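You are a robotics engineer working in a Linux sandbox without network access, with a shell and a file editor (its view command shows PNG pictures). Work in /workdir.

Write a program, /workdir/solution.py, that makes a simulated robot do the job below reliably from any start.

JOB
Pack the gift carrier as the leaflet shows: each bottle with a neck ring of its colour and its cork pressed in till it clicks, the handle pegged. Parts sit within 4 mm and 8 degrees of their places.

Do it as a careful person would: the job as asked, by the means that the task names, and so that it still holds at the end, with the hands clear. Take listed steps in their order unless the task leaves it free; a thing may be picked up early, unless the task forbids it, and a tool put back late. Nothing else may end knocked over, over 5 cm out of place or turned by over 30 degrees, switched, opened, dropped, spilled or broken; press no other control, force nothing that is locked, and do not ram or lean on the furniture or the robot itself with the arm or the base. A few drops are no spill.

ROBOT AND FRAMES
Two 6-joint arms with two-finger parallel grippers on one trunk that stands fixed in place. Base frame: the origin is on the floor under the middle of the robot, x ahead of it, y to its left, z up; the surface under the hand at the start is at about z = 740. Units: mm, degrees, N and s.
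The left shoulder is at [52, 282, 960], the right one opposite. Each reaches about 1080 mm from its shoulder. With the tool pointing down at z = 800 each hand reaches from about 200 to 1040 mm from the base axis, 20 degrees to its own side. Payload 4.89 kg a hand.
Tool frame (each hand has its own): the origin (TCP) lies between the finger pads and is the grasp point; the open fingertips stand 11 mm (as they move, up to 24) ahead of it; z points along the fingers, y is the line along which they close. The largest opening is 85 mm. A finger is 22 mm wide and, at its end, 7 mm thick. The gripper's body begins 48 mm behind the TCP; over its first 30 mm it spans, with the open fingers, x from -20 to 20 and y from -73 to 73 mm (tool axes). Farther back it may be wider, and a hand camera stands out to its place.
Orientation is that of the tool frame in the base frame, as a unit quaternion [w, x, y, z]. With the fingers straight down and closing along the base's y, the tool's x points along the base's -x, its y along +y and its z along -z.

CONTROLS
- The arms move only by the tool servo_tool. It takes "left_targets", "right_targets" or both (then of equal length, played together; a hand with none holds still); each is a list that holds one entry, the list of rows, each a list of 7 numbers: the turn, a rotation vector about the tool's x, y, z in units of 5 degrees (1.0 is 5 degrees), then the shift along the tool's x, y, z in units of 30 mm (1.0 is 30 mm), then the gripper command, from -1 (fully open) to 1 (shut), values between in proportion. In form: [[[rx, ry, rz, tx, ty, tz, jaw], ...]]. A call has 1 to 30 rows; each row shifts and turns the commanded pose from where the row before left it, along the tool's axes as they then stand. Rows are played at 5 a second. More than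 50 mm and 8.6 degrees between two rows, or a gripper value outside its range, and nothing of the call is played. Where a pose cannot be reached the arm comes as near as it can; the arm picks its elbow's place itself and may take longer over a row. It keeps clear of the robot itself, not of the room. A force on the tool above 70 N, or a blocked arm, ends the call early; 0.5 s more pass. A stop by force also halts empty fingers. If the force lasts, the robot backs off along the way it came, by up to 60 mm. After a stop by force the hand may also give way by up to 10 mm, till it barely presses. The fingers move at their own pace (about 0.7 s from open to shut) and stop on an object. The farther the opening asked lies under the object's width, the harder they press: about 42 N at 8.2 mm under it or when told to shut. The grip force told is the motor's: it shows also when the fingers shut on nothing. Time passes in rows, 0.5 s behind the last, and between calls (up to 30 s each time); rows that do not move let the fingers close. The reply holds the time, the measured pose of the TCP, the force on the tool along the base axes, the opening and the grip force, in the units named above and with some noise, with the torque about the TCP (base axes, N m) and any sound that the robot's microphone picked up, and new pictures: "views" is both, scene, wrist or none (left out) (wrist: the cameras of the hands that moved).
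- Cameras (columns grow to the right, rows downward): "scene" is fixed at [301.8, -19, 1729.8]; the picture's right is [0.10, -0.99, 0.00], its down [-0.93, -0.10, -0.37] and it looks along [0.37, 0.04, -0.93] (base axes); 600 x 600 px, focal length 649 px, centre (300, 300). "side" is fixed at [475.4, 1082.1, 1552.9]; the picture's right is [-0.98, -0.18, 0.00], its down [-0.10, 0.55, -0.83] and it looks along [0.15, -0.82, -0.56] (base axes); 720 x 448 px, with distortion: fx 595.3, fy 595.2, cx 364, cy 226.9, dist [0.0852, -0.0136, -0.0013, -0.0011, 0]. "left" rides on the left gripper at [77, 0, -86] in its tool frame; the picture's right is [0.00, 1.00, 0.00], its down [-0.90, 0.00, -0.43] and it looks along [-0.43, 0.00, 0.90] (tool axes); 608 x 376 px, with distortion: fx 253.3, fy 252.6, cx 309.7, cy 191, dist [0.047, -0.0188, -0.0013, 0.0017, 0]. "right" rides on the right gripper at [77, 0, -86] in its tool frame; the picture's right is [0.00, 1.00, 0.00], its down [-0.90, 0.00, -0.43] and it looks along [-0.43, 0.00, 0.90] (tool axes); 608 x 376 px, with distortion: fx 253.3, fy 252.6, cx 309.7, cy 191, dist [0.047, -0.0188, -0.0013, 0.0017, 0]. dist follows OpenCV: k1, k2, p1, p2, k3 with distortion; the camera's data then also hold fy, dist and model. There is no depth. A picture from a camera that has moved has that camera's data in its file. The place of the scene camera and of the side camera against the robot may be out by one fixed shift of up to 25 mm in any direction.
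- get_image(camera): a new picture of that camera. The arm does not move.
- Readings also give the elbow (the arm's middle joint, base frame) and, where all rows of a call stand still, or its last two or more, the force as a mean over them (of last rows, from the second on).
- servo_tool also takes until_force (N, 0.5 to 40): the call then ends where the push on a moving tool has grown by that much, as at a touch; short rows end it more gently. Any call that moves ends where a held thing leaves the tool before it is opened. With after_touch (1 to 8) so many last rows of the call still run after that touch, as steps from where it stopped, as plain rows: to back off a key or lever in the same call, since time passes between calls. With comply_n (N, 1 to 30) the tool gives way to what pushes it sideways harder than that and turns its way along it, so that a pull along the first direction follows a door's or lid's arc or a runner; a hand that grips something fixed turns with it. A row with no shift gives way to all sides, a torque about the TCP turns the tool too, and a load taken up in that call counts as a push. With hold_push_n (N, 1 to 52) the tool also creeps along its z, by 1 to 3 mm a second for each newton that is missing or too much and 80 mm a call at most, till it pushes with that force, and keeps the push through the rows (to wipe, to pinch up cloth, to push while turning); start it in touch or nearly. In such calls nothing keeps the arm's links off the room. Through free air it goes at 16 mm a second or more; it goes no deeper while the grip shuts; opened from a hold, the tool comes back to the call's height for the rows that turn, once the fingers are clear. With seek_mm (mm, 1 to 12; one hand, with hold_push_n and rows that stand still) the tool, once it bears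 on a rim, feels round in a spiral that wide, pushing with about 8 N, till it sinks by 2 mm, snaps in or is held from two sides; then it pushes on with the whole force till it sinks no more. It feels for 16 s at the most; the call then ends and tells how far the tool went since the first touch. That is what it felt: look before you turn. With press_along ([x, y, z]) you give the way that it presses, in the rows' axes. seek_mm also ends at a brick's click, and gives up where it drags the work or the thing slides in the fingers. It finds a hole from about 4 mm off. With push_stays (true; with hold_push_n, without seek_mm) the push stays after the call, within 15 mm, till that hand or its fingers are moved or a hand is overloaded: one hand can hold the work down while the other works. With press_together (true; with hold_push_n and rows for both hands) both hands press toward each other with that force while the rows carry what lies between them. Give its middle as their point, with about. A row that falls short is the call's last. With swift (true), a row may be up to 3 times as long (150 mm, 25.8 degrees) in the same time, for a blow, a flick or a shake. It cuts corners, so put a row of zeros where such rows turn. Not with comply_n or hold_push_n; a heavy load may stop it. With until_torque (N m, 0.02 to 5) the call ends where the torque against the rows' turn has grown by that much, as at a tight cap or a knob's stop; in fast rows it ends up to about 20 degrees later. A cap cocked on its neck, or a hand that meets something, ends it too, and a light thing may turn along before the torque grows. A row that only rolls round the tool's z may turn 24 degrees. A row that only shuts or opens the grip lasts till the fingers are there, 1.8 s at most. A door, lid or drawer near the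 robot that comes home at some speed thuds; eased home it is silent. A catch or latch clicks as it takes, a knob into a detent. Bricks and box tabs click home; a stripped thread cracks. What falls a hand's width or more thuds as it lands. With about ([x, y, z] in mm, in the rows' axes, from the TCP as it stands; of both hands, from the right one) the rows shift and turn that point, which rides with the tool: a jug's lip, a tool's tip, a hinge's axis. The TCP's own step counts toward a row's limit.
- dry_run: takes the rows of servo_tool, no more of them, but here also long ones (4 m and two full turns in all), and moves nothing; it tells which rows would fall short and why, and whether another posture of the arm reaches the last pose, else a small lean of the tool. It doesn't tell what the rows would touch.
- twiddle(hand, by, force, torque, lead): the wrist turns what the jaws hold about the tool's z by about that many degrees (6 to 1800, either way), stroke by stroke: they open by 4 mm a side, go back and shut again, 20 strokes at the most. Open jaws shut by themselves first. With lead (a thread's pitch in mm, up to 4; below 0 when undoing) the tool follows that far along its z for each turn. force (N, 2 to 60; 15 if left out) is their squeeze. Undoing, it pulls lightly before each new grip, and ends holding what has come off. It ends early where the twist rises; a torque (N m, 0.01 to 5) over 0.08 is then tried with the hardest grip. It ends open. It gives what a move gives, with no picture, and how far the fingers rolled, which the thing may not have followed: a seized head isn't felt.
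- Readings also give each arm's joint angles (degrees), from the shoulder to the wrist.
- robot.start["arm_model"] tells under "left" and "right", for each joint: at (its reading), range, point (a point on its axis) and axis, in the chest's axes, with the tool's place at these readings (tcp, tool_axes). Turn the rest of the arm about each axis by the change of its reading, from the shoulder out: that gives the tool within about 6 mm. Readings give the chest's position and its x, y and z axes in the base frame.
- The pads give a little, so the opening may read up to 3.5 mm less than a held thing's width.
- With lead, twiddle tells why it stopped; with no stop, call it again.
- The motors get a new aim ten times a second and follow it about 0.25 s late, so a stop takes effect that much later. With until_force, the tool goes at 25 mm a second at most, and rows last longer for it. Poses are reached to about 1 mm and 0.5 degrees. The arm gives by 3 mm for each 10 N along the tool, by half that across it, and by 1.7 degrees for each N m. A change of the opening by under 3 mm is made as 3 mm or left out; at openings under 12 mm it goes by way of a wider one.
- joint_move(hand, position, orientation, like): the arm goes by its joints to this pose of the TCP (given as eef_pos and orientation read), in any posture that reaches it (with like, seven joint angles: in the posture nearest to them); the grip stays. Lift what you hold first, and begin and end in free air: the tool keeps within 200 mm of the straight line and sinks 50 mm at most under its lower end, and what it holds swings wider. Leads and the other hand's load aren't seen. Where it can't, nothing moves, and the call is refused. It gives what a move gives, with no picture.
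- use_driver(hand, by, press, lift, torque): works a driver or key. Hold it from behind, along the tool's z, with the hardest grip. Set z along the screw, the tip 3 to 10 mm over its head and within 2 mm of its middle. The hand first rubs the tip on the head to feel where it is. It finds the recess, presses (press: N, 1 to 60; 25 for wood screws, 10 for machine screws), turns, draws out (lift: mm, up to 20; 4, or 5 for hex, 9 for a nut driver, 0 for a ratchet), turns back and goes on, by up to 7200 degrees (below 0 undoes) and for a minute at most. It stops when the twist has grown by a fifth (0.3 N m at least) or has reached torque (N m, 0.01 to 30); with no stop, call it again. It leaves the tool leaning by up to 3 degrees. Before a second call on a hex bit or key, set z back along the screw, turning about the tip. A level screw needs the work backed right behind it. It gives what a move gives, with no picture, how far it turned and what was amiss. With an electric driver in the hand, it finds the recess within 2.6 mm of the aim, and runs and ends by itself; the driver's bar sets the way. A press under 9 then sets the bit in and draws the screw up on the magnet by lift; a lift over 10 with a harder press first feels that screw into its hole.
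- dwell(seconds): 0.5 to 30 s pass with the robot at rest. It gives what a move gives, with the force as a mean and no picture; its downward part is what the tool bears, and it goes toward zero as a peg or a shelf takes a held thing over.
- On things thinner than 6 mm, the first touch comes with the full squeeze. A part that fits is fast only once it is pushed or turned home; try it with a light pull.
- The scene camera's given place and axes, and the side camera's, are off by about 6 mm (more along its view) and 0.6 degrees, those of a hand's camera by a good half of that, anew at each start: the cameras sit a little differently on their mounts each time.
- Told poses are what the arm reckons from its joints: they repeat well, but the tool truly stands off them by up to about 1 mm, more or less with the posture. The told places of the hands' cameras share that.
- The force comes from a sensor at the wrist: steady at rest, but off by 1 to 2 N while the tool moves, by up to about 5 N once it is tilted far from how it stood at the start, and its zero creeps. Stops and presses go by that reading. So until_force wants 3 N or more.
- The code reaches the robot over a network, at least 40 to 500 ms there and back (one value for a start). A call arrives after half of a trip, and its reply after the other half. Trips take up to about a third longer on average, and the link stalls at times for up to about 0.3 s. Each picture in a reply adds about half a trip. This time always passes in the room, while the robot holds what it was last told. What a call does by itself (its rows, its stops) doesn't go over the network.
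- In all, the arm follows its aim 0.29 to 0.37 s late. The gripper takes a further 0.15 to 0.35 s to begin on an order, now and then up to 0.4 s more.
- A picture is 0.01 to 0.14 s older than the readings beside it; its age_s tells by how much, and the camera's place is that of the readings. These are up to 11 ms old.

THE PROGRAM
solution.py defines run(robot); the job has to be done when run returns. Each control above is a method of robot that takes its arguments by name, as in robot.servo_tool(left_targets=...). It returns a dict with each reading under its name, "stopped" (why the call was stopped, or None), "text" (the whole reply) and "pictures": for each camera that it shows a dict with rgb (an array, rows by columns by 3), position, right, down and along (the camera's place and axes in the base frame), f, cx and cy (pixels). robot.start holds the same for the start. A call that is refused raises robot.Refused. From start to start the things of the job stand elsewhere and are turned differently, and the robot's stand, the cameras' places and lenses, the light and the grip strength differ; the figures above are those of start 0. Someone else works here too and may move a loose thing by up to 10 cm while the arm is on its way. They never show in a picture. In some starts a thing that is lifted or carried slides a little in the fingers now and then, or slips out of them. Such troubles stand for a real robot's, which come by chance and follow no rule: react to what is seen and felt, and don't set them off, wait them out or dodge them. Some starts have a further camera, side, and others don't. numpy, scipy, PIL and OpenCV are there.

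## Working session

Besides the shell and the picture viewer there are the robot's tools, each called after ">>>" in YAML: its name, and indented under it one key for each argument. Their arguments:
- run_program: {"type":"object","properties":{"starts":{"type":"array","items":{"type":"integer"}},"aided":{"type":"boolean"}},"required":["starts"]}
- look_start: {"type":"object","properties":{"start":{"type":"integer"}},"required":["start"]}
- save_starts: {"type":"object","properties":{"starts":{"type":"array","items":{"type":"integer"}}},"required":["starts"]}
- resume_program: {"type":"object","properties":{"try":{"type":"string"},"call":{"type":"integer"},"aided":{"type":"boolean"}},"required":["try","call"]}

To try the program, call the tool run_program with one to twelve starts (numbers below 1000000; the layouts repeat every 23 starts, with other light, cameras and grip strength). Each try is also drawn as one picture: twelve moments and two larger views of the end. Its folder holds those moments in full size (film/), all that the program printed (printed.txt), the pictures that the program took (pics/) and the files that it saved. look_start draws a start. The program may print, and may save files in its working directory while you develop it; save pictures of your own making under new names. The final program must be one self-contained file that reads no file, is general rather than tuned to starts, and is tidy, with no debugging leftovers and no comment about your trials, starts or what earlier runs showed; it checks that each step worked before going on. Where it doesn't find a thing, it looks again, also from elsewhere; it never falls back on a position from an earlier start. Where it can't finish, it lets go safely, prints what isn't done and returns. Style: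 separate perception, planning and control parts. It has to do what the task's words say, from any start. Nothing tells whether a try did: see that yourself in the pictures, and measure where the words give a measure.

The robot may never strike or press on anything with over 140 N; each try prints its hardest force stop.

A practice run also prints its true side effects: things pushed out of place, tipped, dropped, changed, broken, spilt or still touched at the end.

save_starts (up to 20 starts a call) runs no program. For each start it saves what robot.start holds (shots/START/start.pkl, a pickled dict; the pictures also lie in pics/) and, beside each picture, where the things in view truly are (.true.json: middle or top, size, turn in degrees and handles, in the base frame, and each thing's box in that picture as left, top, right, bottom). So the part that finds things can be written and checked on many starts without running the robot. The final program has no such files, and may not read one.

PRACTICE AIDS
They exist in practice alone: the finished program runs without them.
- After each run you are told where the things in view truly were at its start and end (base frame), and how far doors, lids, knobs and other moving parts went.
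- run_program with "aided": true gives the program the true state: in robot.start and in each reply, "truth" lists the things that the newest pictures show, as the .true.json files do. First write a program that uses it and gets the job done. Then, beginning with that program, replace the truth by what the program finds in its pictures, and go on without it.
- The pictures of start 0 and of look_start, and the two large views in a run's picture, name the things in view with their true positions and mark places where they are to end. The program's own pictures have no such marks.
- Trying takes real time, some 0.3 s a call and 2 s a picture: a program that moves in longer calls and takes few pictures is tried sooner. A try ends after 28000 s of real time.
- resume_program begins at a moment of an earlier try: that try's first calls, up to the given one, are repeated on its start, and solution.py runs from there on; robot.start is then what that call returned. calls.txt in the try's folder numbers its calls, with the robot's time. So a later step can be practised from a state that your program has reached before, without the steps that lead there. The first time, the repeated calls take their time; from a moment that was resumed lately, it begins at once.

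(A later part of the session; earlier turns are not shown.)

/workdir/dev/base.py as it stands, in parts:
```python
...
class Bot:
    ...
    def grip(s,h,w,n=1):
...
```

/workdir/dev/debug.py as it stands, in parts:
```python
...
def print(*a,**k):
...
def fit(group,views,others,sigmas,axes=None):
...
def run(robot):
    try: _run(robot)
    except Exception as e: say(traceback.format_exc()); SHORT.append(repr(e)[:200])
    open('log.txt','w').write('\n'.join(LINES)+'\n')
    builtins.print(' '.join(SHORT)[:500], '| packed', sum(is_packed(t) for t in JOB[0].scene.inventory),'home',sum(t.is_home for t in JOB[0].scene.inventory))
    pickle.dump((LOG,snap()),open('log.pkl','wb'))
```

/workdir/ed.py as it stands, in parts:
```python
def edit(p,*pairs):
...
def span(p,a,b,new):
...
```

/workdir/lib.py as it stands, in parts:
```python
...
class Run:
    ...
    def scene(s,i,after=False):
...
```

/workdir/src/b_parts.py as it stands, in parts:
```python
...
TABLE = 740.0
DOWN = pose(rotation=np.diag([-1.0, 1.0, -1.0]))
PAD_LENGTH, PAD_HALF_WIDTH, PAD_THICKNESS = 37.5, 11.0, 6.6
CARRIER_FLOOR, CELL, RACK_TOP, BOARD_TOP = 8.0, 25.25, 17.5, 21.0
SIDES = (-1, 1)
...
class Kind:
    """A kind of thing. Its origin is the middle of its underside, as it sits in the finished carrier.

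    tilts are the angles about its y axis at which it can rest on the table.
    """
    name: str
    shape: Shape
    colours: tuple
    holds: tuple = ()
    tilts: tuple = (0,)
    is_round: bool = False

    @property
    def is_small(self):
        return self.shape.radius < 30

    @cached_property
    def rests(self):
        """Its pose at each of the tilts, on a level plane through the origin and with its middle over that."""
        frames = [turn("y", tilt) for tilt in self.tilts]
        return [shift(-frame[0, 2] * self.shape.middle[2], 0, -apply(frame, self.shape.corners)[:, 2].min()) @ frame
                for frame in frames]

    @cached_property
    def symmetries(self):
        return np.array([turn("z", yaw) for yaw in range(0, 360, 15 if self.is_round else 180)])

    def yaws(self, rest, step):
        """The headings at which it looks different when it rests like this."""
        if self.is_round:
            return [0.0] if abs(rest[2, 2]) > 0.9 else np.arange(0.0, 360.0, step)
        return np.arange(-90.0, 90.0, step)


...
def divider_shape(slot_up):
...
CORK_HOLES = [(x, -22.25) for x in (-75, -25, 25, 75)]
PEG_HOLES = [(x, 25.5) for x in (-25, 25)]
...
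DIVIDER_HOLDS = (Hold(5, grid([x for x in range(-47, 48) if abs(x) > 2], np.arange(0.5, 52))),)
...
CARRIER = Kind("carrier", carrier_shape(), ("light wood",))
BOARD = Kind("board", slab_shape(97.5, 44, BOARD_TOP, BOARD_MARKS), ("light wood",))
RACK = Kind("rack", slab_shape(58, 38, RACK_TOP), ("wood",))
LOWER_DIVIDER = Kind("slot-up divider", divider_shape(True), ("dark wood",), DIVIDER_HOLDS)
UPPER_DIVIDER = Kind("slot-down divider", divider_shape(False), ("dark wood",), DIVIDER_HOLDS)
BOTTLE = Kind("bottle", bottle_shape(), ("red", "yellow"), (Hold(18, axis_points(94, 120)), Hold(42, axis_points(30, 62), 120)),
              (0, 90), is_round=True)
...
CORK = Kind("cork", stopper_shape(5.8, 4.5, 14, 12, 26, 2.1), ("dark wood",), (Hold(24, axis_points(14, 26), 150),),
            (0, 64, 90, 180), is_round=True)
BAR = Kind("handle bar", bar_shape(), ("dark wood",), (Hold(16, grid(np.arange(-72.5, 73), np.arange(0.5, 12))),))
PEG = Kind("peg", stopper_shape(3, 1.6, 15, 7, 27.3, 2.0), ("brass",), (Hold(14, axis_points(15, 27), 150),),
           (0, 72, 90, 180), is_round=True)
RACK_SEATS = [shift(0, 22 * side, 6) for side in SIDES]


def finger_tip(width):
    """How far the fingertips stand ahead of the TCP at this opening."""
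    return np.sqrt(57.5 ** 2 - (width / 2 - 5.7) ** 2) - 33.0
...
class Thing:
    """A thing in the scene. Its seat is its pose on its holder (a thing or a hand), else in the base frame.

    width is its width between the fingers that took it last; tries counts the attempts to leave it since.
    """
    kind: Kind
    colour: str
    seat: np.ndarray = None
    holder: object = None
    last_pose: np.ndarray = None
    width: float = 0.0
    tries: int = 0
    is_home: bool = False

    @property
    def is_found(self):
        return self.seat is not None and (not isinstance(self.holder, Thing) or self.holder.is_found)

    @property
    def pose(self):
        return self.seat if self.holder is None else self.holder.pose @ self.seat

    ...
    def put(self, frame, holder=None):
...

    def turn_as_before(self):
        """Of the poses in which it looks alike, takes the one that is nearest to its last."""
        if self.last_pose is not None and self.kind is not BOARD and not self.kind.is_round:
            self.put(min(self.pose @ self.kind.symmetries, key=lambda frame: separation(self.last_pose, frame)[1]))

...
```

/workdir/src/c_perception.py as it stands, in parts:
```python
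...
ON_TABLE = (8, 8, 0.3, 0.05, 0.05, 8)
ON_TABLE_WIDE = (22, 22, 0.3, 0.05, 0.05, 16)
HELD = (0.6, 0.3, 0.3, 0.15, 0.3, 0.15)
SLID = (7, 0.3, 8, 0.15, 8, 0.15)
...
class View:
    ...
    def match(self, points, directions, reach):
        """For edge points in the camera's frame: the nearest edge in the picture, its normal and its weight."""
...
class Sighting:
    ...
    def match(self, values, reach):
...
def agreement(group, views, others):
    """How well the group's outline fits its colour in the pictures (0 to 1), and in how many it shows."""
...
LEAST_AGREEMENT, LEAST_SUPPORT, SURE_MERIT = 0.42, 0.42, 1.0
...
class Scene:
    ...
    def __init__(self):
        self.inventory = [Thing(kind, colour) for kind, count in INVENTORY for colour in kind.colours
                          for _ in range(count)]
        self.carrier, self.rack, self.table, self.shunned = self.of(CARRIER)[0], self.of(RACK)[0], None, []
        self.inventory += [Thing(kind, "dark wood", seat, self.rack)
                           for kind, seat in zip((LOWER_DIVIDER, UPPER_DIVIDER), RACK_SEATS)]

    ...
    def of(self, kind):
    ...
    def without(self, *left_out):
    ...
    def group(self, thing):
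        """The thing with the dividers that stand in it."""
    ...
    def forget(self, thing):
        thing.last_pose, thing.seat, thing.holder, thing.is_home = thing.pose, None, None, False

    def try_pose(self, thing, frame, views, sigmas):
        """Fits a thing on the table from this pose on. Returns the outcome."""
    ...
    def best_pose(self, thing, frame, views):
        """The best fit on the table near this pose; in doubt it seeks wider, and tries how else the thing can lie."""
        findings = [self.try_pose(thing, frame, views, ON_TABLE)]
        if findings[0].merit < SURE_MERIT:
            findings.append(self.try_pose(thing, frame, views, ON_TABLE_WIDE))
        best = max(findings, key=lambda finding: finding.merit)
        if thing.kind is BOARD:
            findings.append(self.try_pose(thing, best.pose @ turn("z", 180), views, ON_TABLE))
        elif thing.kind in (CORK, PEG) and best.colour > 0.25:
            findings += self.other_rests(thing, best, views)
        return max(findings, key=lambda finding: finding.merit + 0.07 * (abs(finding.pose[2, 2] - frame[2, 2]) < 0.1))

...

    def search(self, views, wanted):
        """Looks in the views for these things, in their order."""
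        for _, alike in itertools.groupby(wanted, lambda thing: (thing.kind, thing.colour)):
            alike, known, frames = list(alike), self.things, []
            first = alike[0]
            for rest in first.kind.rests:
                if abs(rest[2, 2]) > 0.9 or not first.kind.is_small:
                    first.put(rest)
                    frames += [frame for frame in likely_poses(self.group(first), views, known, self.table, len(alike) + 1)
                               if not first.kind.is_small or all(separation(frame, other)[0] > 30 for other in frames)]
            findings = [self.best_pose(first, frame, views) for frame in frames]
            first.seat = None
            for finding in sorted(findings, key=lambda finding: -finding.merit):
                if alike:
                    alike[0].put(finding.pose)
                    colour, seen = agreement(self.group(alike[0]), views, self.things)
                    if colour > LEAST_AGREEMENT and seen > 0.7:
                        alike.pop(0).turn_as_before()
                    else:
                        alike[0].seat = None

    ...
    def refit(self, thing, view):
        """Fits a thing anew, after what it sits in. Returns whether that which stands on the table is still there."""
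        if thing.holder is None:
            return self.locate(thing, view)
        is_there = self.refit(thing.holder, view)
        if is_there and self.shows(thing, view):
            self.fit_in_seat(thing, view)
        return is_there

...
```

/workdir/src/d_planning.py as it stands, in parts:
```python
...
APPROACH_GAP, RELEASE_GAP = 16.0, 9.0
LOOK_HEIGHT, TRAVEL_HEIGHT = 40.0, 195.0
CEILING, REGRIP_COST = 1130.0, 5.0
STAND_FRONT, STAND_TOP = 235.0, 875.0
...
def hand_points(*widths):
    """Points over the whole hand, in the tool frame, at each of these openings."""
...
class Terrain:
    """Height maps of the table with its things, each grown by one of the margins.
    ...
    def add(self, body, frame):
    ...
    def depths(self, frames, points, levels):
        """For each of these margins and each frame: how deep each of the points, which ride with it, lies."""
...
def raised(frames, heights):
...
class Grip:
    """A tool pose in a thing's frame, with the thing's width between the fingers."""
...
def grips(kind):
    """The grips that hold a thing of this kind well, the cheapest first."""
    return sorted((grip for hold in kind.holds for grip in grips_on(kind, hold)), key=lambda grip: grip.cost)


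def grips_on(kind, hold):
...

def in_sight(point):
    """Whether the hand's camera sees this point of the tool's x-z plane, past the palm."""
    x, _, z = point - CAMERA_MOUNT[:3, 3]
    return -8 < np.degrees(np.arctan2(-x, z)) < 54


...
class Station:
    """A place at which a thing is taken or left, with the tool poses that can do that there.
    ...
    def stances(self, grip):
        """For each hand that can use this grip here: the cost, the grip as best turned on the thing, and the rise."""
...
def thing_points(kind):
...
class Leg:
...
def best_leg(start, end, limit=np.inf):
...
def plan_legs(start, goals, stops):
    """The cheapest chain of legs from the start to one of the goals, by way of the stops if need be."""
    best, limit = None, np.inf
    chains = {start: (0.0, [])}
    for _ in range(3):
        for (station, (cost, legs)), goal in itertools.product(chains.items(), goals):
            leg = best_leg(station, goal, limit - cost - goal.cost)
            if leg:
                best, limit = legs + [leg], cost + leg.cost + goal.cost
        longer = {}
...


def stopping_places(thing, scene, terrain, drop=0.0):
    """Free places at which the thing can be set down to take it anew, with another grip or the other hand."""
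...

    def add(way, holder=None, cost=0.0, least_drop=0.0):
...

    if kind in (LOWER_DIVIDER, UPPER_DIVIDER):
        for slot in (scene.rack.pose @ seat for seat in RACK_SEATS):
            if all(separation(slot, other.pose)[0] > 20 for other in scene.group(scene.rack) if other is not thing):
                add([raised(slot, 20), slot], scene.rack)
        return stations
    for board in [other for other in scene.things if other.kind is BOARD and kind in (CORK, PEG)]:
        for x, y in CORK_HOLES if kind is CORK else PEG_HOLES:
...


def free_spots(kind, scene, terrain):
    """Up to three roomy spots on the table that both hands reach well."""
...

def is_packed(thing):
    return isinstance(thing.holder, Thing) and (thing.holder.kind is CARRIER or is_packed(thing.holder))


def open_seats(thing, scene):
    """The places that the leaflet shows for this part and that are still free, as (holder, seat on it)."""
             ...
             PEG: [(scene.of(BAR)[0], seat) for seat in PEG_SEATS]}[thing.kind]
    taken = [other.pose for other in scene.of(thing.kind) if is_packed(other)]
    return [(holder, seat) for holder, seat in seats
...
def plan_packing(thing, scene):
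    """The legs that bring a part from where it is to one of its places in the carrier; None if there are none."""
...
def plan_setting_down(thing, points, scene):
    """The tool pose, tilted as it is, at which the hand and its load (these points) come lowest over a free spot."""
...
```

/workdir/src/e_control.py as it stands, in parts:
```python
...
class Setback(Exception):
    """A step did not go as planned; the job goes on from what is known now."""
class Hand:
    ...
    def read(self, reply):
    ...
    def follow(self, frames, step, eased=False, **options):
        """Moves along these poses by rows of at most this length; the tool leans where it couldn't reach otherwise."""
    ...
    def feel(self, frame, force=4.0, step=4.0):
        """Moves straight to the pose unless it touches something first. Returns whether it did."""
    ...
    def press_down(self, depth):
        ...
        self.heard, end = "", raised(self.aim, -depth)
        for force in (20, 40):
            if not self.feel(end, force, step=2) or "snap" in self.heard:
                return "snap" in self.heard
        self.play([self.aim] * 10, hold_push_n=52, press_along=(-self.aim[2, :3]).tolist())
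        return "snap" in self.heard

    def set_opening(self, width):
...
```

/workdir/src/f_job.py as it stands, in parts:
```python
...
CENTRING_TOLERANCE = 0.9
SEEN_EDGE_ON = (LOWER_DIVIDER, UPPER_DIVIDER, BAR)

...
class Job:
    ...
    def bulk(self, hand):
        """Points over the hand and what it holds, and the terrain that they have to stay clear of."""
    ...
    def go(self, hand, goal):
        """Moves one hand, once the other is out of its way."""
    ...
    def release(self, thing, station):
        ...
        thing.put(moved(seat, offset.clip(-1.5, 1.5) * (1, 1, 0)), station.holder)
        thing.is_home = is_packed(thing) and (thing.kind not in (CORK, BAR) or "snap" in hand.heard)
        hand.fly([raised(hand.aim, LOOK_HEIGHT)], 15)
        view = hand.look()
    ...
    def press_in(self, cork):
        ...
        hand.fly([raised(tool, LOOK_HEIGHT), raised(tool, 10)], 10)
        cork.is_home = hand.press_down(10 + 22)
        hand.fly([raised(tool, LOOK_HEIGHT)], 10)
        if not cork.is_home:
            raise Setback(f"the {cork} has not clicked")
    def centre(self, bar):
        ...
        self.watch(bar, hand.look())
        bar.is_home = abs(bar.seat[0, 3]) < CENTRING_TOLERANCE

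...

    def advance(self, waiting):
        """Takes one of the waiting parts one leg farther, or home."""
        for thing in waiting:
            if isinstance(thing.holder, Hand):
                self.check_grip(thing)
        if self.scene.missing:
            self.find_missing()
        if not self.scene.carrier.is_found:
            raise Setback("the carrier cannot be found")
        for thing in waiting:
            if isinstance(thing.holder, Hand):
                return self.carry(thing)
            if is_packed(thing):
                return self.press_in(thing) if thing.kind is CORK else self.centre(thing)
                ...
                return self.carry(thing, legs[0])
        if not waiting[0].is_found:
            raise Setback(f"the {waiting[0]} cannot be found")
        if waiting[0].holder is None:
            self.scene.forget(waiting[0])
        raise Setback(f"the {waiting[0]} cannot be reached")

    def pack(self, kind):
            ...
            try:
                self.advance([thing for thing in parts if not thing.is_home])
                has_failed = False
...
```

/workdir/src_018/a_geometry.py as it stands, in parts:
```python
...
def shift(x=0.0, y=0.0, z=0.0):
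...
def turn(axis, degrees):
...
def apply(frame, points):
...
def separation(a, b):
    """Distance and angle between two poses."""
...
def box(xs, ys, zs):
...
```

```bash
cd /workdir; cat runs/021_start60/printed.txt | cut -c1-600; head -40 runs/021_start60/log.txt | cut -c1-200; for s in 69 62 80 68 65 64; do echo == $s; cut -c1-400 runs/021_start$s/printed.txt | head -2; done
```

```text
[41] left hand was stopped on its way: stopped in row 5 (left hand): the held thing left the tool; the commanded pose is now the measured one. [41] slot-up divider has slipped out of the fingers. [106] slot-up divider cannot be found. [169] slot-up divider cannot be found. [230] slot-up divider cannot be found. [291] slot-up divider cannot be found. [355] slot-up divider cannot be found. [416] slot-up divider cannot be found. [479] slot-up divider cannot be found. [540] slot-up divider cannot be | packed 0 home 0
  search 14 ['rack', 'red bottle', 'red bottle', 'yellow bottle', 'yellow bottle', 'handle bar', 'red ring', 'red ring', 'yellow ring', 'yellow ring', 'cork', 'cork', 'cork', 'cork', 'peg', 'peg']
  search 14 []
TAKE slot-up divider [657.2 212.1 745.7] call 31 t74 left c3.7 +0/83>+0/-41 tip [-16.9   0.   44.5]
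    v14 rack ok [-0.6 -0.2 -0.  -0.  -0.  -0.3] e0.66 c0.98 
    v14 slot-up divider ok [-0.7 -0.3 -0.   0.   0.  -0.4] e0.73 
    v15 rack ok [ 0.5  0.  -0.1 -0.  -0.  -0.2] e0.57 c0.97 
    v15 slot-up divider ok [ 0.4 -0.4 -0.2  0.   0.  -0.2] e0.63 
    feel 39 free [ 0.4 -0.2  0.1] F [-0.1 -0.6  0.5] M [110   0  30]
    open 0 4.8 grip 30.4 F [-0.4 -0.6  0.6]
      ! 41 stopped in row 5 (left hand): the held thing left the tool; the commanded pose is now the measured one |  
>>> Setback: the left hand was stopped on its way: stopped in row 5 (left hand): the held thing left the tool; the commanded pose is now the measured one.
>>> Setback: the slot-up divider has slipped out of the fingers.
  search 3 ['slot-up divider']
  search 6 ['slot-up divider']
  search 9 ['slot-up divider']
  search 12 ['slot-up divider']
  search 14 ['slot-up divider']
  search 3 ['slot-up divider']
  search 6 ['slot-up divider']
  search 9 ['slot-up divider']
  search 12 ['slot-up divider']
  search 14 ['slot-up divider']
>>> Setback: the slot-up divider cannot be found.
  search 3 ['slot-up divider']
  search 6 ['slot-up divider']
  search 9 ['slot-up divider']
  search 12 ['slot-up divider']
  search 14 ['slot-up divider']
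  search 3 ['slot-up divider']
  search 6 ['slot-up divider']
  search 9 ['slot-up divider']
  search 12 ['slot-up divider']
  search 14 ['slot-up divider']
>>> Setback: the slot-up divider cannot be found.
  search 3 ['slot-up divider']
  search 6 ['slot-up divider']
  search 9 ['slot-up divider']
  search 12 ['slot-up divider']
  search 14 ['slot-up divider']
  search 3 ['slot-up divider']
== 69
[353] cork has moved. [464] handle bar does not go through its slots. [530] left hand was stopped on its way: stopped in row 5 (left hand): the held thing left the tool; the commanded pose is now the measured one. [530] peg has slipped out of the fingers. | packed 17 home 17
== 62
[212] red ring is not where it was. [428] handle bar has slid in the fingers. | packed 17 home 17
== 80
[418] handle bar has slid in the fingers. | packed 17 home 17
== 68
[52] slot-up divider met something on the way to its place. [251] red ring is not where it was. [534] peg has slid in the fingers. | packed 17 home 17
== 65
[84] slot-down divider has slid in the fingers. [142] red bottle has slid in the fingers. [517] peg has moved. [524] peg has moved. | packed 17 home 17
== 64
 | packed 17 home 17
```

```bash
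cd /workdir; grep -H -B3 "left the tool" runs/*/log.txt | grep -v ">>>" | cut -c1-190 | grep -v "^--" | awk 'NR<=80'; echo; grep -H -c "slid in the" runs/0{1[3-9],2}*/log.txt | grep -v ":0"
```

```text
runs/013_start1/log.txt-    feel 242 free [ 0.1 -0.7  0.2] F [-0.4 -0.3  0.6] M [ 40 -60 -10]
runs/013_start1/log.txt-    open 0 30.8 grip 42.4 F [-0.5 -0.3  0.6]
runs/013_start1/log.txt-  LEAVE [758.1  91.1 837.7] on yellow bottle call 244
runs/013_start1/log.txt:      ! 246 stopped in row 11 (left hand): the held thing left the tool; the commanded pose is now the measured one | heard: thud ['stopped', 'text', 'time_s', 'heard
runs/013_start15/log.txt-    feel 409 free [-0.4 -0.3  0.7] F [ 1.4 -0.3  0. ] M [ 60 190  40]
runs/013_start15/log.txt-    open 0 16.0 grip 41.5 F [ 1.4 -0.1  0. ]
runs/013_start15/log.txt-  LEAVE [823.2 124.  892.8] on carrier call 411
runs/013_start15/log.txt:      ! 412 stopped in row 7 (left hand): the held thing left the tool; the commanded pose is now the measured one |  ['stopped', 'text', 'time_s', 'stopped in row 7
runs/013_start15/log.txt-    v97 handle bar ok [-0.9 -0.8 -0.1 -0.   0.   0.1] e0.84 m1.45 ERR[-0.9 -0.4 -0. ] tilt 0/0.0
runs/013_start15/log.txt-    feel 430 free [-0.3  0.1 -0.3] F [ 1.3 -0.2  0. ] M [ 20 170  40]
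runs/013_start15/log.txt-    open 0 16.0 grip 41.6 F [ 1.3 -0.1  0.1]
runs/013_start15/log.txt:      ! 432 stopped in row 5 (left hand): the held thing left the tool; the commanded pose is now the measured one |  ['stopped', 'text', 'time_s', 'stopped in row 5
runs/013_start15/log.txt-    feel 448 free [-0.2 -0.  -0.5] F [0.8 0.1 0.4] M [-20 130  30]
runs/013_start15/log.txt-    open 0 16.0 grip 41.7 F [1.  0.3 0.2]
runs/013_start15/log.txt-  LEAVE [823.2 124.  892.8] on carrier call 450
runs/013_start15/log.txt:      ! 452 stopped in row 9 (left hand): the held thing left the tool; the commanded pose is now the measured one |  ['stopped', 'text', 'time_s', 'stopped in row 9
runs/013_start18/log.txt-    feel 326 free [-0.7  0.4 -0.1] F [0.4 0.6 0.5] M [-90  60   0]
runs/013_start18/log.txt-    open 0 23.5 grip 37.1 F [0.4 0.5 0.5]
runs/013_start18/log.txt-  LEAVE [848.  250.8 854.3] on red bottle call 328
runs/013_start18/log.txt:      ! 329 stopped in row 7 (left hand): the held thing left the tool; the commanded pose is now the measured one | heard: thud ['stopped', 'text', 'time_s', 'heard
runs/014_start18/log.txt-    feel 135 free [ 0.1 -0.4  0.3] F [ 0.4 -0.2  0.6] M [ 30  80 -10]
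runs/014_start18/log.txt-    open 0 18.8 grip 36.3 F [ 0.5 -0.   0.5]
runs/014_start18/log.txt-  LEAVE [798.5 256.7 748.4] on carrier call 137
runs/014_start18/log.txt:      ! 138 stopped in row 5 (left hand): the held thing left the tool; the commanded pose is now the measured one |  
runs/018_start52/log.txt-    v28 bottle ok [ 0.1 -0.4  0.   0.  -0.  -0. ] e0.42 c0.65 ERR[-0.2  0.4 -0.2] tilt 0/0.0
runs/018_start52/log.txt-    feel 105 free [-0.1  0.1  0.1] F [-1.2  1.4  1. ] M [-210 -150 -110]
runs/018_start52/log.txt-    open 0 18.2 grip 33.8 F [-1.1  1.4  0.9]
runs/018_start52/log.txt:      ! 107 stopped in row 5 (right hand): the held thing left the tool; the commanded pose is now the measured one |  
runs/018_start52/log.txt-    v43 bottle ok [ 0.4  0.5 -0.  -0.  -0.   0. ] e0.38 c0.75 ERR[-0.   0.7 -0.1] tilt 0/0.0
runs/018_start52/log.txt-    feel 177 free [0.2 0.2 0.2] F [0.3 0.4 0.4] M [-80  10  10]
runs/018_start52/log.txt-    open 0 18.5 grip 34.0 F [0.2 0.1 0.4]
runs/018_start52/log.txt:      ! 179 stopped in row 5 (right hand): the held thing left the tool; the commanded pose is now the measured one |  
runs/018_start58/log.txt-    feel 143 free [-0.2 -0.4 -0.4] F [0.3 0.3 0.9] M [30 60 40]
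runs/018_start58/log.txt-    open 0 18.9 grip 35.5 F [0.4 0.1 0.9]
runs/018_start58/log.txt-  LEAVE [751.9 119.  747.7] on carrier call 145
runs/018_start58/log.txt:      ! 146 stopped in row 5 (left hand): the held thing left the tool; the commanded pose is now the measured one |  
runs/021_start60/log.txt-    v15 slot-up divider ok [ 0.4 -0.4 -0.2  0.   0.  -0.2] e0.63 
runs/021_start60/log.txt-    feel 39 free [ 0.4 -0.2  0.1] F [-0.1 -0.6  0.5] M [110   0  30]
runs/021_start60/log.txt-    open 0 4.8 grip 30.4 F [-0.4 -0.6  0.6]
runs/021_start60/log.txt:      ! 41 stopped in row 5 (left hand): the held thing left the tool; the commanded pose is now the measured one |  
runs/021_start69/log.txt-    v117 peg ok [-0.1  0.7 -0.   0.  -0.   0. ] e0.85 c0.88 ERR[-0.7  0.1 -0.8] tilt 0/0.0
runs/021_start69/log.txt-    feel 528 free [ 0.4 -0.6 -0.3] F [-0.1 -0.3  1. ] M [ 10 -30  30]
runs/021_start69/log.txt-    open 0 14.1 grip 43.6 F [-0.1 -0.3  0.9]
runs/021_start69/log.txt:      ! 530 stopped in row 5 (left hand): the held thing left the tool; the commanded pose is now the measured one |  

runs/014_start15/log.txt:2
runs/014_start20/log.txt:1
runs/018_start49/log.txt:7
runs/018_start50/log.txt:1
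runs/018_start53/log.txt:1
runs/018_start55/log.txt:4
runs/018_start57/log.txt:11
runs/018_start58/log.txt:1
runs/021_start62/log.txt:1
runs/021_start65/log.txt:2
runs/021_start68/log.txt:1
runs/021_start80/log.txt:1
```

View /workdir/start0/pics/000_scene.png

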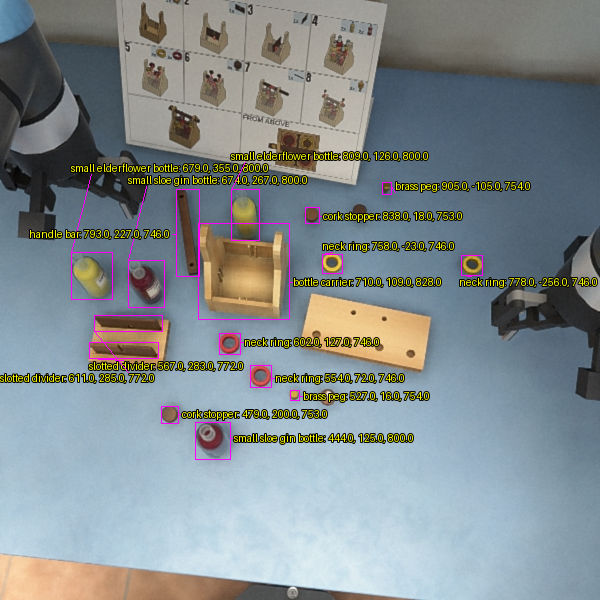

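```bash
cd /workdir; cat lib.py | head -80; cat sh.py; cat mk.sh; cat ed.py; ls dev; ls runs/021_start60
```

```text
import glob,pickle,sys,time,os
for _f in sorted(glob.glob('/workdir/src/[a-f]_*.py')): exec(compile(open(_f).read(),_f,'exec'))
from mont import mont
np.set_printoptions(precision=2,suppress=True,linewidth=200)
def mkviews(V):
    cams={}; out=[]
    for v in V:
        h=v['hand']; p=v['pic']
        if h not in cams: cams[h]=Camera(p)
        R=Rotation.from_matrix(np.array([p['right'],p['down'],p['along']],float).T@CAMERA_MOUNT[:3,:3].T).as_matrix()
        w=View(cams[h],p['rgb'],pose(v['st'][h+'_eef_pos'],R),v['st'][h+'_gripper_width']); w.hand=h; w.tag=v['tag']; out.append(w)
    return out,cams
def draw(view,things,k=2,crop=None,gamma=1.0):
    im=cv2.resize((255*(view.image[...,::-1].clip(0,255)/255)**gamma).astype(np.uint8),None,fx=k,fy=k,interpolation=cv2.INTER_CUBIC)
    for t in things:
        for u in view.project(view.edges(t,things)[0]): 
            cv2.circle(im,tuple(np.round((u+.5)*k-.5).astype(int)),0 if k<3 else 1,(0,255,0),-1)
    if crop is not None:
        u=view.project(np.array(crop[0],float)); im=cv2.getRectSubPix(im,(int(crop[1]*k),int(crop[1]*k)),tuple(map(float,(u+.5)*k)))
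    return im
class FakeHand:
    def __init__(s,name,p): s.name,s.pose=name,p
def restore(state,poses):
    sc=Scene(); H={n:FakeHand(n,p) for n,p in poses.items()}
    for t,(seat,h) in zip(sc.inventory,state): t.seat=seat; t.holder=None if h is None else H[h] if isinstance(h,str) else sc.inventory[h]
    sc.table=box((380,1250),(-650,750),(0,2000)); return sc
class Run:
    def __init__(s,name):
        s.log,s.end=pickle.load(open(f'runs/{name}/log.pkl','rb')); s.cams={}
        for e in s.log: s.cams.setdefault(e['hand'],Camera(e['pic']))
        for e in s.log: s.cams[e['hand']].mount=e['mount']
    def view(s,i):
        e=s.log[i]; v=View(s.cams[e['hand']],e['pic']['rgb'],e['tool'],e['width']); v.index=i; return v
    def scene(s,i,after=False):
        "state when picture i was taken, or (after) when the next was"
        e=s.log[i]; return restore((s.log[i+1]['state'] if i+1<len(s.log) else s.end) if after else e['state'],e['poses'])
def show(name,idx,k=1.5,cols=2,out='v/a.png',box=None,after=True,dots=True):
    r=Run(name); o=[]
    for i in idx:
        im=draw(r.view(i),r.scene(i,after).things if dots else [],k,gamma=.8)
        if box: im=im[int(box[1]*k):int(box[3]*k),int(box[0]*k):int(box[2]*k)].copy()
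        cv2.putText(im,str(i),(5,20),0,.7,(0,255,255),2); o.append(im)
    mont(o,out,cols)
from lib import *
import argparse
a=argparse.ArgumentParser(); a.add_argument('run'); a.add_argument('idx',type=int,nargs='+'); a.add_argument('-k',type=float,default=2); a.add_argument('-c',type=int,default=3)
a.add_argument('-b',default='154,20,454,320'); a.add_argument('-n',action='store_true'); a.add_argument('-p',action='store_true'); a=a.parse_args()
r=a.run if '_' in a.run and 'start' in a.run else '%03d_start%d'%tuple(map(int,a.run.split('_')))
show(r,a.idx,a.k,a.c,box=[int(x) for x in a.b.split(',')] if a.b!='all' else None,dots=not a.n,after=not a.p)
cat src/[a-f]_*.py dev/debug.py $1 > solution.py && python3 -m py_compile solution.py
def edit(p,*pairs):
    s=open(p).read()
    for a,b in zip(pairs[::2],pairs[1::2]):
        assert s.count(a)==1,(p,a[:70],s.count(a))
        s=s.replace(a,b)
    open(p,'w').write(s)
def span(p,a,b,new):
    s=open(p).read(); i=s.index(a); j=s.index(b,i) if b else len(s); open(p,'w').write(s[:i]+new+s[j:])
A,B,C,D,E,F=['/workdir/src/'+n+'.py' for n in ('a_geometry','b_parts','c_perception','d_planning','e_control','f_job')]
base.py
debug.py
e1.py
e2.py
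e3.py
e4.py
e5.py
e6.py
e7.py
e8.py
first.py
survey.py
calls.txt
film
film.png
log.pkl
log.txt
pics
printed.txt
solution.py
```

```bash
cd /workdir; cp -r src src_021; cat > /tmp/e.py <<'EOF'
from ed import *
edit(E,'''        for force in (20, 40):
            if not self.feel(end, force, step=2) or "snap" in self.heard:
                return "snap" in self.heard
''','''        for force in (20, 40):
            has_resisted = self.follow([end], 2, until_force=force) or self.force[2] > 15
            if "snap" in self.heard or not has_resisted:
                return "snap" in self.heard
''')
edit(B,'''    tilts are the angles about its y axis at which it can rest on the table.
''','''    tilts are the angles at which it can rest on the table: about its y axis if it is round, else about its x axis.
''','''        frames = [turn("y", tilt) for tilt in self.tilts]
        return [shift(-frame[0, 2] * self.shape.middle[2], 0, -apply(frame, self.shape.corners)[:, 2].min()) @ frame
                for frame in frames]
''','''        frames = [turn("y" if self.is_round else "x", tilt) @ shift(z=-self.shape.middle[2]) for tilt in self.tilts]
        return [shift(z=-apply(frame, self.shape.corners)[:, 2].min()) @ frame for frame in frames]
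''','''        if self.is_round:
            return [0.0] if abs(rest[2, 2]) > 0.9 else np.arange(0.0, 360.0, step)
        return np.arange(-90.0, 90.0, step)
''','''        if abs(rest[2, 2]) < 0.9:
            return np.arange(0.0, 360.0, step)
        return [0.0] if self.is_round else np.arange(-90.0, 90.0, step)
''','''("dark wood",), DIVIDER_HOLDS)
UPPER_DIVIDER = Kind("slot-down divider", divider_shape(False), ("dark wood",), DIVIDER_HOLDS)
''','''("dark wood",), DIVIDER_HOLDS, (0, 90))
UPPER_DIVIDER = Kind("slot-down divider", divider_shape(False), ("dark wood",), DIVIDER_HOLDS, (0, 90))
DIVIDERS = (LOWER_DIVIDER, UPPER_DIVIDER)
''','''    width is its width between the fingers that took it last; tries counts the attempts to leave it since.
''','''    last_place is the holder and the seat in which it last rested, if that was not the table.
    width is its width between the fingers that took it last; tries counts the attempts to leave it since.
    A cork is secured once it has clicked, the bar once it is centred.
''','''    width: float = 0.0
    tries: int = 0
    is_home: bool = False
''','''    last_place: tuple = None
    width: float = 0.0
    tries: int = 0
    is_secured: bool = False
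''','''    @property
    def pose(self):
        return self.seat if self.holder is None''','''    @property
    def is_packed(self):
        return isinstance(self.holder, Thing) and (self.holder.kind is CARRIER or self.holder.is_packed)

    @property
    def is_home(self):
        return self.is_packed and (self.is_secured or self.kind not in (CORK, BAR))

    @property
    def pose(self):
        return self.seat if self.holder is None''','''    def turn_as_before(self):''','''    def note_place(self):
        if self.holder is None or isinstance(self.holder, Thing):
            self.last_place = self.holder and (self.holder, self.seat)

    def turn_as_before(self):''')
edit(C,'''zip((LOWER_DIVIDER, UPPER_DIVIDER), RACK_SEATS)''','''zip(DIVIDERS, RACK_SEATS)''',
'''        thing.last_pose, thing.seat, thing.holder, thing.is_home = thing.pose, None, None, False
''','''        thing.note_place()
        thing.last_pose, thing.seat, thing.holder = thing.pose, None, None
''','''        if thing.kind is BOARD:
            findings.append(self.try_pose(thing, best.pose @ turn("z", 180), views, ON_TABLE))
''','''        if thing.kind in (BOARD, *DIVIDERS):
            middle = apply(best.pose, thing.kind.shape.middle)
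            findings.append(self.try_pose(thing, pose(middle) @ turn("z", 180) @ pose(-middle) @ best.pose, views, ON_TABLE))
''','''    def search(self, views, wanted):
        """Looks in the views for these things, in their order."""
        for _, alike in itertools.groupby(wanted, lambda thing: (thing.kind, thing.colour)):
''','''    def find_in_last_place(self, thing, views):
        """Looks whether a lost part sits in its last holder, into which it can have fallen back."""
        if thing.last_place and thing.last_place[0].is_found:
            thing.holder, thing.seat = thing.last_place
            edges = fit([thing], views, self.things, FALLEN_BACK, thing.pose @ pose(thing.kind.shape.middle))
            if edges < LEAST_SUPPORT or agreement([thing], views, self.things)[1] < 0.7:
                thing.holder = thing.seat = None
        return thing.is_found

    def search(self, views, wanted):
        """Looks in the views for these things, in their order."""
        wanted = [thing for thing in wanted if not self.find_in_last_place(thing, views)]
        for _, alike in itertools.groupby(wanted, lambda thing: (thing.kind, thing.colour)):
''','''HELD = (0.6''','''FALLEN_BACK = (4, 1.5, 0.15, 0.3, 0.3, 0.5)
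HELD = (0.6''')
edit(D,'''def is_packed(thing):
    return isinstance(thing.holder, Thing) and (thing.holder.kind is CARRIER or is_packed(thing.holder))


''','','if is_packed(other)]','if other.is_packed]',
'''    return sorted((grip for hold in kind.holds for grip in grips_on(kind, hold)), key=lambda grip: grip.cost)
''','''    found = [grip for hold in kind.holds for grip in grips_on(kind, hold)]
    return sorted(found + list(edge_grips() if kind in DIVIDERS else ()), key=lambda grip: grip.cost)
''','''def in_sight(point):''','''def edge_grips():
    """Grips that pinch a divider which lies flat from edge to edge, slanted so that it can then be stood on end."""
    for face, x, tilt in itertools.product((90, -90), (-38, -24, -10, 10, 24, 38), (-50, -40, -30, 30, 40, 50)):
        for flip in (0, 180):
            corner = shift(z=26) @ turn("x", face) @ turn("z", flip) @ shift(x, 0, -1.1) @ turn("y", tilt) @ DOWN
            yield Grip(corner @ shift(np.sign(tilt) * PAD_HALF_WIDTH, 0, -finger_tip(52)), 52, 6 + abs(tilt) / 30)


def in_sight(point):''','''    if kind in (LOWER_DIVIDER, UPPER_DIVIDER):
        for slot in (scene.rack.pose @ seat for seat in RACK_SEATS):
            if all(separation(slot, other.pose)[0] > 20 for other in scene.group(scene.rack) if other is not thing):
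                add([raised(slot, 20), slot], scene.rack)
        return stations
''','''    if kind in DIVIDERS:
        on_end = [shift(z=47.5) @ turn("y", tilt) @ shift(z=-26) for tilt in (90, -90) if abs(thing.pose[2, 1]) > 0.3]
        for slot in RACK_SEATS if scene.rack.is_found else ():
            if all(abs(other.seat[1, 3] - slot[1, 3]) > 20 for other in scene.group(scene.rack)[1:] if other is not thing):
                for seat in scene.rack.pose @ slot @ np.array([pose(), *on_end]):
                    add([raised(seat, 20), seat], scene.rack)
        return stations
''')
edit(F,'''SEEN_EDGE_ON = (LOWER_DIVIDER, UPPER_DIVIDER, BAR)''','''SEEN_EDGE_ON = (*DIVIDERS, BAR)''',
'''            if thing.holder is None:
                self.scene.forget(thing)
            raise Setback(f"the fingers missed the {thing}")
''','''            if not thing.is_packed:
                self.scene.forget(thing)
            raise Setback(f"the fingers missed the {thing}")
        thing.note_place()
''','''        thing.is_home = is_packed(thing) and (thing.kind not in (CORK, BAR) or "snap" in hand.heard)
''','''        thing.is_secured = "snap" in hand.heard
''','cork.is_home = hand.press_down','cork.is_secured = hand.press_down','if not cork.is_home:','if not cork.is_secured:',
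'bar.is_home = abs(','bar.is_secured = abs(',
'''    def advance(self, waiting):
        """Takes one of the waiting parts one leg farther, or home."""
        for thing in waiting:
''','''    def advance(self, parts):
        """Takes one of the parts that are still waiting one leg farther, or home."""
        for thing in parts:
''','''            raise Setback("the carrier cannot be found")
''','''            raise Setback("the carrier cannot be found")
        waiting = [thing for thing in parts if not thing.is_home]
''','            if is_packed(thing):','            if thing.is_packed:',
'''        if not waiting[0].is_found:
            raise Setback(f"the {waiting[0]} cannot be found")
        if waiting[0].holder is None:
            self.scene.forget(waiting[0])
        raise Setback(f"the {waiting[0]} cannot be reached")
''','''        for thing in waiting:
            if not thing.is_found:
                raise Setback(f"the {thing} cannot be found")
            self.scene.forget(thing)
            raise Setback(f"the {thing} cannot be reached")
''','self.advance([thing for thing in parts if not thing.is_home])','self.advance(parts)')
edit('/workdir/dev/debug.py','sum(is_packed(t) for','sum(t.is_packed for')
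EOF
PYTHONPATH=/workdir python3 /tmp/e.py && grep -n "is_home\|is_packed" src/*.py t12.py t36.py t37.py lib.py | cut -c1-170; cat t36.py
```

```text
src/b_parts.py:222:    def is_packed(self):
src/b_parts.py:223:        return isinstance(self.holder, Thing) and (self.holder.kind is CARRIER or self.holder.is_packed)
src/b_parts.py:226:    def is_home(self):
src/b_parts.py:227:        return self.is_packed and (self.is_secured or self.kind not in (CORK, BAR))
src/c_perception.py:559:        play = LEAST_PLAY if thing.kind is BAR and thing.is_home else PLAY.get(thing.kind, LEAST_PLAY)
src/d_planning.py:502:    taken = [other.pose for other in scene.of(thing.kind) if other.is_packed]
src/f_job.py:154:            if not thing.is_packed:
src/f_job.py:336:        waiting = [thing for thing in parts if not thing.is_home]
src/f_job.py:340:            if thing.is_packed:
src/f_job.py:365:            if all(thing.is_home for thing in parts):
src/f_job.py:380:        undone = [str(thing) for kind in PACKING_ORDER for thing in self.scene.of(kind) if not thing.is_home]
from lib import *
import re
rng=np.random.default_rng(int(sys.argv[1]))
for name in sys.argv[2:]:
    r=Run(name); L=open(f'runs/{name}/log.txt').read().split('\n'); res=[]
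    takes=[(l,int(re.match(r'\s+v(\d+)',L[k+1])[1])) for k,l in enumerate(L) if l.startswith('TAKE') and re.match(r'\s+v(\d+)',L[k+1])]
    for kind in (BOTTLE,RING,CORK,BAR,PEG,PEG):
        c=[(l,i) for l,i in takes if kind.name in l[:24]]
        if not c: continue
        l,i=c[rng.integers(len(c))]; sc=r.scene(i); sc.table=box((380,1250),(-650,750),(0,2000))
        t=min([t for t in sc.of(kind) if t.holder is None],key=lambda t:np.linalg.norm(t.middle[:2]-r.log[i]['tool'][:2,3]),default=None)
        if t is None: continue
        ter=Terrain(sc,t); m=t.middle; k=rng.integers(1,len(kind.rests)) if len(kind.rests)>1 else 0
        for _ in range(50):
            a=rng.uniform(0,6.3); d=rng.uniform(30,90); P=shift(m[0]+d*np.cos(a),m[1]+d*np.sin(a),TABLE)@turn('z',rng.uniform(0,360))@kind.rests[k]
            if ter.depths(raised(P,2),thing_points(kind),[2])[0].max()<=0: break
        t.put(P); t0=time.time(); legs=plan_packing(t,sc)
        res.append(f'{kind.name[-4:]}{kind.tilts[k]}:'+(f'{len(legs)}' if legs else f'NONE{t.middle[:2].round()}')+f'({time.time()-t0:.0f}s)')
        if not legs: pickle.dump((name,i,sc.inventory.index(t),P),open(f'/tmp/none_{name[9:]}_{len(res)}_{sys.argv[1]}.pkl','wb'))
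    print(name[9:],' '.join(res),flush=True)
```

```bash
cd /workdir; cat > /tmp/e.py <<'EOF'
from ed import *
span(D,'def edge_grips():','def in_sight(point):','''def edge_grips():
    """Grips that pinch a divider which lies flat from edge to edge, slanted so that it can then be stood on end."""
    for yaw, x, tilt in itertools.product((0, 180), (-38, -24, -10, 10, 24, 38), (-50, -40, -30, 30, 40, 50)):
        corner = shift(z=26) @ turn("x", 90) @ turn("z", yaw) @ shift(x, 0, -1.1) @ turn("y", tilt) @ DOWN
        yield Grip(corner @ shift(np.sign(tilt) * PAD_HALF_WIDTH, 0, -finger_tip(52)), 52, 6 + abs(tilt) / 30)


''')
EOF
PYTHONPATH=/workdir python3 /tmp/e.py
cat > t38.py <<'EOF'
from lib import *
import re
rng=np.random.default_rng(int(sys.argv[1]))
for g in list(edge_grips())[:6]:
    P=LOWER_DIVIDER.rests[1]@g.pose; print(apply(P,hand_points(52))[:,2].min().round(2),end=' ')
print()
for name in sys.argv[2:]:
    r=Run(name); L=open(f'runs/{name}/log.txt').read().split('\n'); res=[]
    takes=[(l,int(re.match(r'\s+v(\d+)',L[k+1])[1])) for k,l in enumerate(L) if l.startswith('TAKE') and re.match(r'\s+v(\d+)',L[k+1])]
    for kind in DIVIDERS:
        c=[(l,i) for l,i in takes if kind.name in l[:24]]
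        if not c: continue
        l,i=c[0]; sc=r.scene(i); sc.table=box((380,1250),(-650,750),(0,2000))
        t=sc.of(kind)[0]
        ter=Terrain(sc,t); m=t.middle
        for _ in range(200):
            a=rng.uniform(0,6.3); d=rng.uniform(30,130); P=shift(m[0]+d*np.cos(a),m[1]+d*np.sin(a),TABLE)@turn('z',rng.uniform(0,360))@kind.rests[1]
            if ter.depths(raised(P,2),thing_points(kind),[0])[0].max()<=0: break
        t.put(P); t0=time.time(); legs=plan_packing(t,sc)
        res.append(f'{kind.name[:9]}:'+(f'{len(legs)} '+' '.join(f'{l.hand[0]}{l.width:.0f}/{l.cost:.0f}' for l in legs) if legs else f'NONE{t.middle[:2].round()}')+f'({time.time()-t0:.0f}s)')
    print(name[9:],' '.join(res),flush=True)
EOF
export OMP_NUM_THREADS=1; timeout 550 python3 t38.py 1 021_start62 021_start64 021_start65 021_start67 021_start68 021_start69 021_start75 021_start77 021_start80
```

```text
-183.52 -203.47 -217.12 -217.12 -203.47 -183.52 
62 slot-up d:3 l52/10 l5/4 l5/4(9s) slot-down:NONE[962. 409.](5s)
64 slot-up d:3 l52/10 l5/3 l5/4(12s) slot-down:2 l52/10 l5/3(6s)
65 slot-up d:NONE[708. 402.](6s) slot-down:NONE[852. 331.](6s)
67 slot-up d:3 r52/10 l5/3 l5/4(10s) slot-down:NONE[716. 249.](6s)
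68 slot-up d:NONE[818. 276.](7s) slot-down:NONE[824. 275.](6s)
69 slot-up d:3 l52/10 l5/3 l5/4(11s) slot-down:2 l52/10 l5/3(7s)
75 slot-up d:3 l52/10 l5/4 l5/4(9s) slot-down:NONE[764. 126.](6s)
77 slot-up d:NONE[729. 235.](7s) slot-down:NONE[795.  98.](5s)
80 slot-up d:3 l52/9 l5/4 l5/4(9s) slot-down:2 l52/10 l5/3(6s)
```

```bash
cd /workdir; python3 - <<'EOF'
s=open('t38.py').read()
s=s.replace("    print(name[9:]","""        if not legs:
            ter=Terrain(sc,t); st=Station(kind,[t.pose],ter,APPROACH_GAP); G=[g for g in grips(kind) if g.width>10]
            res.append(f'start {sum(len(st.stances(g)) for g in G)} stops {[sum(len(s.stances(g)) for g in G) for s in stopping_places(t,sc,ter)]} both {[bool(best_leg(st,s)) for s in stopping_places(t,sc,ter)]} room {ter.depths(raised(P,2),thing_points(kind),[3])[0].max():.0f}')
    print(name[9:]""")
open('t38.py','w').write(s)
EOF
export OMP_NUM_THREADS=1; timeout 550 python3 t38.py 1 021_start62 021_start64 021_start65 021_start67 021_start68 021_start69 021_start75 021_start77 021_start80 | grep NONE
```

```text
62 slot-up d:3 l52/10 l5/4 l5/4(8s) slot-down:NONE[962. 409.](5s) start 0 stops [0, 9, 9, 0, 3, 3] both [False, False, False, False, False, False] room -1
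65 slot-up d:NONE[708. 402.](7s) start 4 stops [0, 22, 22] both [False, False, False] room 25 slot-down:NONE[852. 331.](7s) start 0 stops [0, 23, 23, 0, 4, 4] both [False, False, False, False, False, False] room 25
67 slot-up d:3 r52/10 l5/3 l5/4(12s) slot-down:NONE[716. 249.](6s) start 0 stops [0, 60, 60, 0, 58, 58] both [False, False, False, False, False, False] room 25
68 slot-up d:NONE[818. 276.](8s) start 0 stops [0, 40, 40] both [False, False, False] room 25 slot-down:NONE[824. 275.](6s) start 0 stops [0, 36, 36, 0, 42, 42] both [False, False, False, False, False, False] room -1
75 slot-up d:3 l52/10 l5/4 l5/4(10s) slot-down:NONE[764. 126.](6s) start 0 stops [0, 42, 42, 0, 43, 43] both [False, False, False, False, False, False] room 91
77 slot-up d:NONE[729. 235.](8s) start 14 stops [0, 16, 16] both [False, False, False] room -1 slot-down:NONE[795.  98.](6s) start 0 stops [0, 15, 15, 0, 18, 18] both [False, False, False, False, False, False] room 183
```

```bash
cd /workdir; cat > /tmp/e.py <<'EOF'
from ed import *
span(D,'def stopping_places(','def free_spots(','''def spare_seats(thing, scene):
    """The free slots of the rack or holes of the board that take this part, as (holder, seat on it)."""
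    holder, seats = scene.rack if thing.kind in DIVIDERS else scene.board, SPARE_SEATS.get(thing.kind, [])
    if thing.kind in DIVIDERS and abs(thing.pose[2, 1]) > 0.3:
        seats = [seat @ shift(z=47.5) @ turn("y", tilt) @ shift(z=-26) for seat in seats for tilt in (90, -90)] + seats
    taken = [apply(other.seat, other.kind.shape.middle) for other in scene.without(thing) if other.holder is holder]
    return [(holder, seat) for seat in seats if holder.is_found
            and all(np.linalg.norm(apply(seat, thing.kind.shape.middle)[:2] - spot[:2]) > 20 for spot in taken)]


def stopping_places(thing, scene, terrain, drop=0.0):
    """Free places at which the thing can be set down to take it anew, with another grip or the other hand."""
    kind, stations = thing.kind, []

    def add(place, entry, holder=None, cost=0.0, least_drop=0.0):
        stations.append(Station(kind, [raised(place, entry), place], terrain, RELEASE_GAP, REGRIP_COST + cost, holder,
                                max(drop, least_drop)))

    for holder, seat in spare_seats(thing, scene):
        add(holder.pose @ seat, 21, holder)
    for spot in free_spots(kind, scene, terrain):
        for yaw in kind.yaws(kind.rests[0], 60) if kind not in DIVIDERS else ():
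            add(shift(*spot, TABLE) @ turn("z", yaw), 16, cost=3.0 if kind in (CORK, PEG) else 0.0)
        for yaw in range(0, 360, 60) if thing.pose[2, 2] < 0.9 and 90 in kind.tilts else ():
            lying = kind.rests[kind.tilts.index(90)]
            add(shift(*spot, TABLE) @ turn("z", yaw) @ lying, 16, least_drop=kind.is_small * (16 - lying[2, 3]))
    return stations


''')
edit(D,'(-50, -40, -30, 30, 40, 50)):','(-45, -30, 0, 30, 45)):','''    for _ in range(3):
        for (station''','''    for _ in range(MOST_LEGS):
        for (station''','CEILING, REGRIP_COST = 1130.0, 5.0','CEILING, REGRIP_COST, MOST_LEGS = 1130.0, 5.0, 4',
'slanted so that it can then be stood on end','if slanted, they can stand it on end')
edit(D,'from edge to edge, if slanted,','from edge to edge; if slanted,')
edit(B,'''RACK_SEATS = [shift(0, 22 * side, 6) for side in SIDES]
''','''RACK_SEATS = [shift(0, 22 * side, 6) for side in SIDES]
SPARE_SEATS = {LOWER_DIVIDER: RACK_SEATS, UPPER_DIVIDER: RACK_SEATS,
               CORK: [shift(x, y, BOARD_TOP - 14) for x, y in CORK_HOLES],
               PEG: [shift(x, y, BOARD_TOP - 15) for x, y in PEG_HOLES]}
''')
edit(C,'''        self.carrier, self.rack, self.table, self.shunned = self.of(CARRIER)[0], self.of(RACK)[0], None, []
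''','''        self.carrier, self.rack, self.board = (self.of(kind)[0] for kind in (CARRIER, RACK, BOARD))
        self.table, self.shunned = None, []
''')
EOF
PYTHONPATH=/workdir python3 /tmp/e.py
export OMP_NUM_THREADS=1; timeout 550 python3 t38.py 1 021_start62 021_start64 021_start65 021_start67 021_start68 021_start69 021_start75 021_start77 021_start80 | cut -c1-300; cat dev/e8.py | head -50
```

```text
-194.25 -217.12 -217.2 -217.12 -194.25 -194.25 
62 slot-up d:3 l52/10 l5/4 l5/4(13s) slot-down:3 l52/12 l52/10 l5/3(7s)
64 slot-up d:3 l52/10 l5/3 l5/4(18s) slot-down:2 l52/10 l5/3(6s)
65 slot-up d:4 l52/7 l52/10 l5/4 l5/4(13s) slot-down:NONE[852. 331.](8s) start 0 stops [17, 17, 2, 2, 0, 0, 120, 116, 116, 120, 116, 116, 80, 88, 100, 80, 88, 100, 105, 78, 108, 105, 78, 108] both [False, False, False, False, False, False, False, False, False, False, False, False, False, False, Fals
67 slot-up d:3 r52/10 l5/3 l5/4(16s) slot-down:NONE[716. 249.](7s) start 0 stops [40, 40, 38, 38, 0, 0, 116, 112, 118, 116, 112, 118, 74, 78, 114, 74, 78, 114, 68, 90, 96, 68, 90, 96] both [False, False, False, False, False, False, False, False, False, False, False, False, False, False, False, False
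68 slot-up d:NONE[818. 276.](4s) start 0 stops [25, 25, 0, 110, 120, 120, 110, 120, 120, 114, 120, 114, 114, 120, 114, 106, 118, 114, 106, 118, 114] both [False, False, False, False, False, False, False, False, False, False, False, False, False, False, False, False, False, False, False, False, False
69 slot-up d:3 l52/10 l5/3 l5/4(12s) slot-down:2 l52/10 l5/3(5s)
75 slot-up d:3 l52/10 l5/4 l5/4(11s) slot-down:3 l52/7 l52/10 l5/3(9s)
77 slot-up d:4 l52/7 l52/10 l5/3 l5/4(11s) slot-down:NONE[795.  98.](4s) start 0 stops [10, 10, 8, 8, 0, 0, 110, 108, 114, 110, 108, 114, 72, 88, 98, 72, 88, 98, 80, 90, 50, 80, 90, 50] both [False, False, False, False, False, False, False, False, False, False, False, False, False, False, False, Fal
80 slot-up d:3 l52/9 l5/4 l5/4(9s) slot-down:2 l52/10 l5/3(5s)
# dividers only; the grip is falsified so that the side view has something to find
PACKING_ORDER=(LOWER_DIVIDER,UPPER_DIVIDER)
_g=Job.grasp
def _gr(s,t,leg):
    _g(s,t,leg)
    if t.kind is UPPER_DIVIDER and not hasattr(s,'once'):
        s.once=1; pads=shift(z=finger_tip(t.width)-6); t.seat=pads@nudge([2,0,-6,0,6,0])@inverse(pads)@t.seat
Job.grasp=_gr
```

```bash
cd /workdir; cat > dev/e9.py <<'EOF'
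# dividers only; each is let fall once: the first at the lift, the second from higher up beside the rack
PACKING_ORDER=(LOWER_DIVIDER,UPPER_DIVIDER)
_t=Job.take; DROPPED=[]
def _tk(s,t,leg):
    _t(s,t,leg)
    if t.kind not in DROPPED:
        DROPPED.append(t.kind); h=t.holder
        if t.kind is UPPER_DIVIDER:
            tool=plan_setting_down(t,s.bulk(h)[0],s.scene); s.go(h,raised(tool,90)@turn('x',5))
        h.set_opening(20); h.set_opening(0)
        raise Setback('dropped for the test')
Job.take=_tk
EOF
sh mk.sh dev/e9.py
```

```text
(no output)
```

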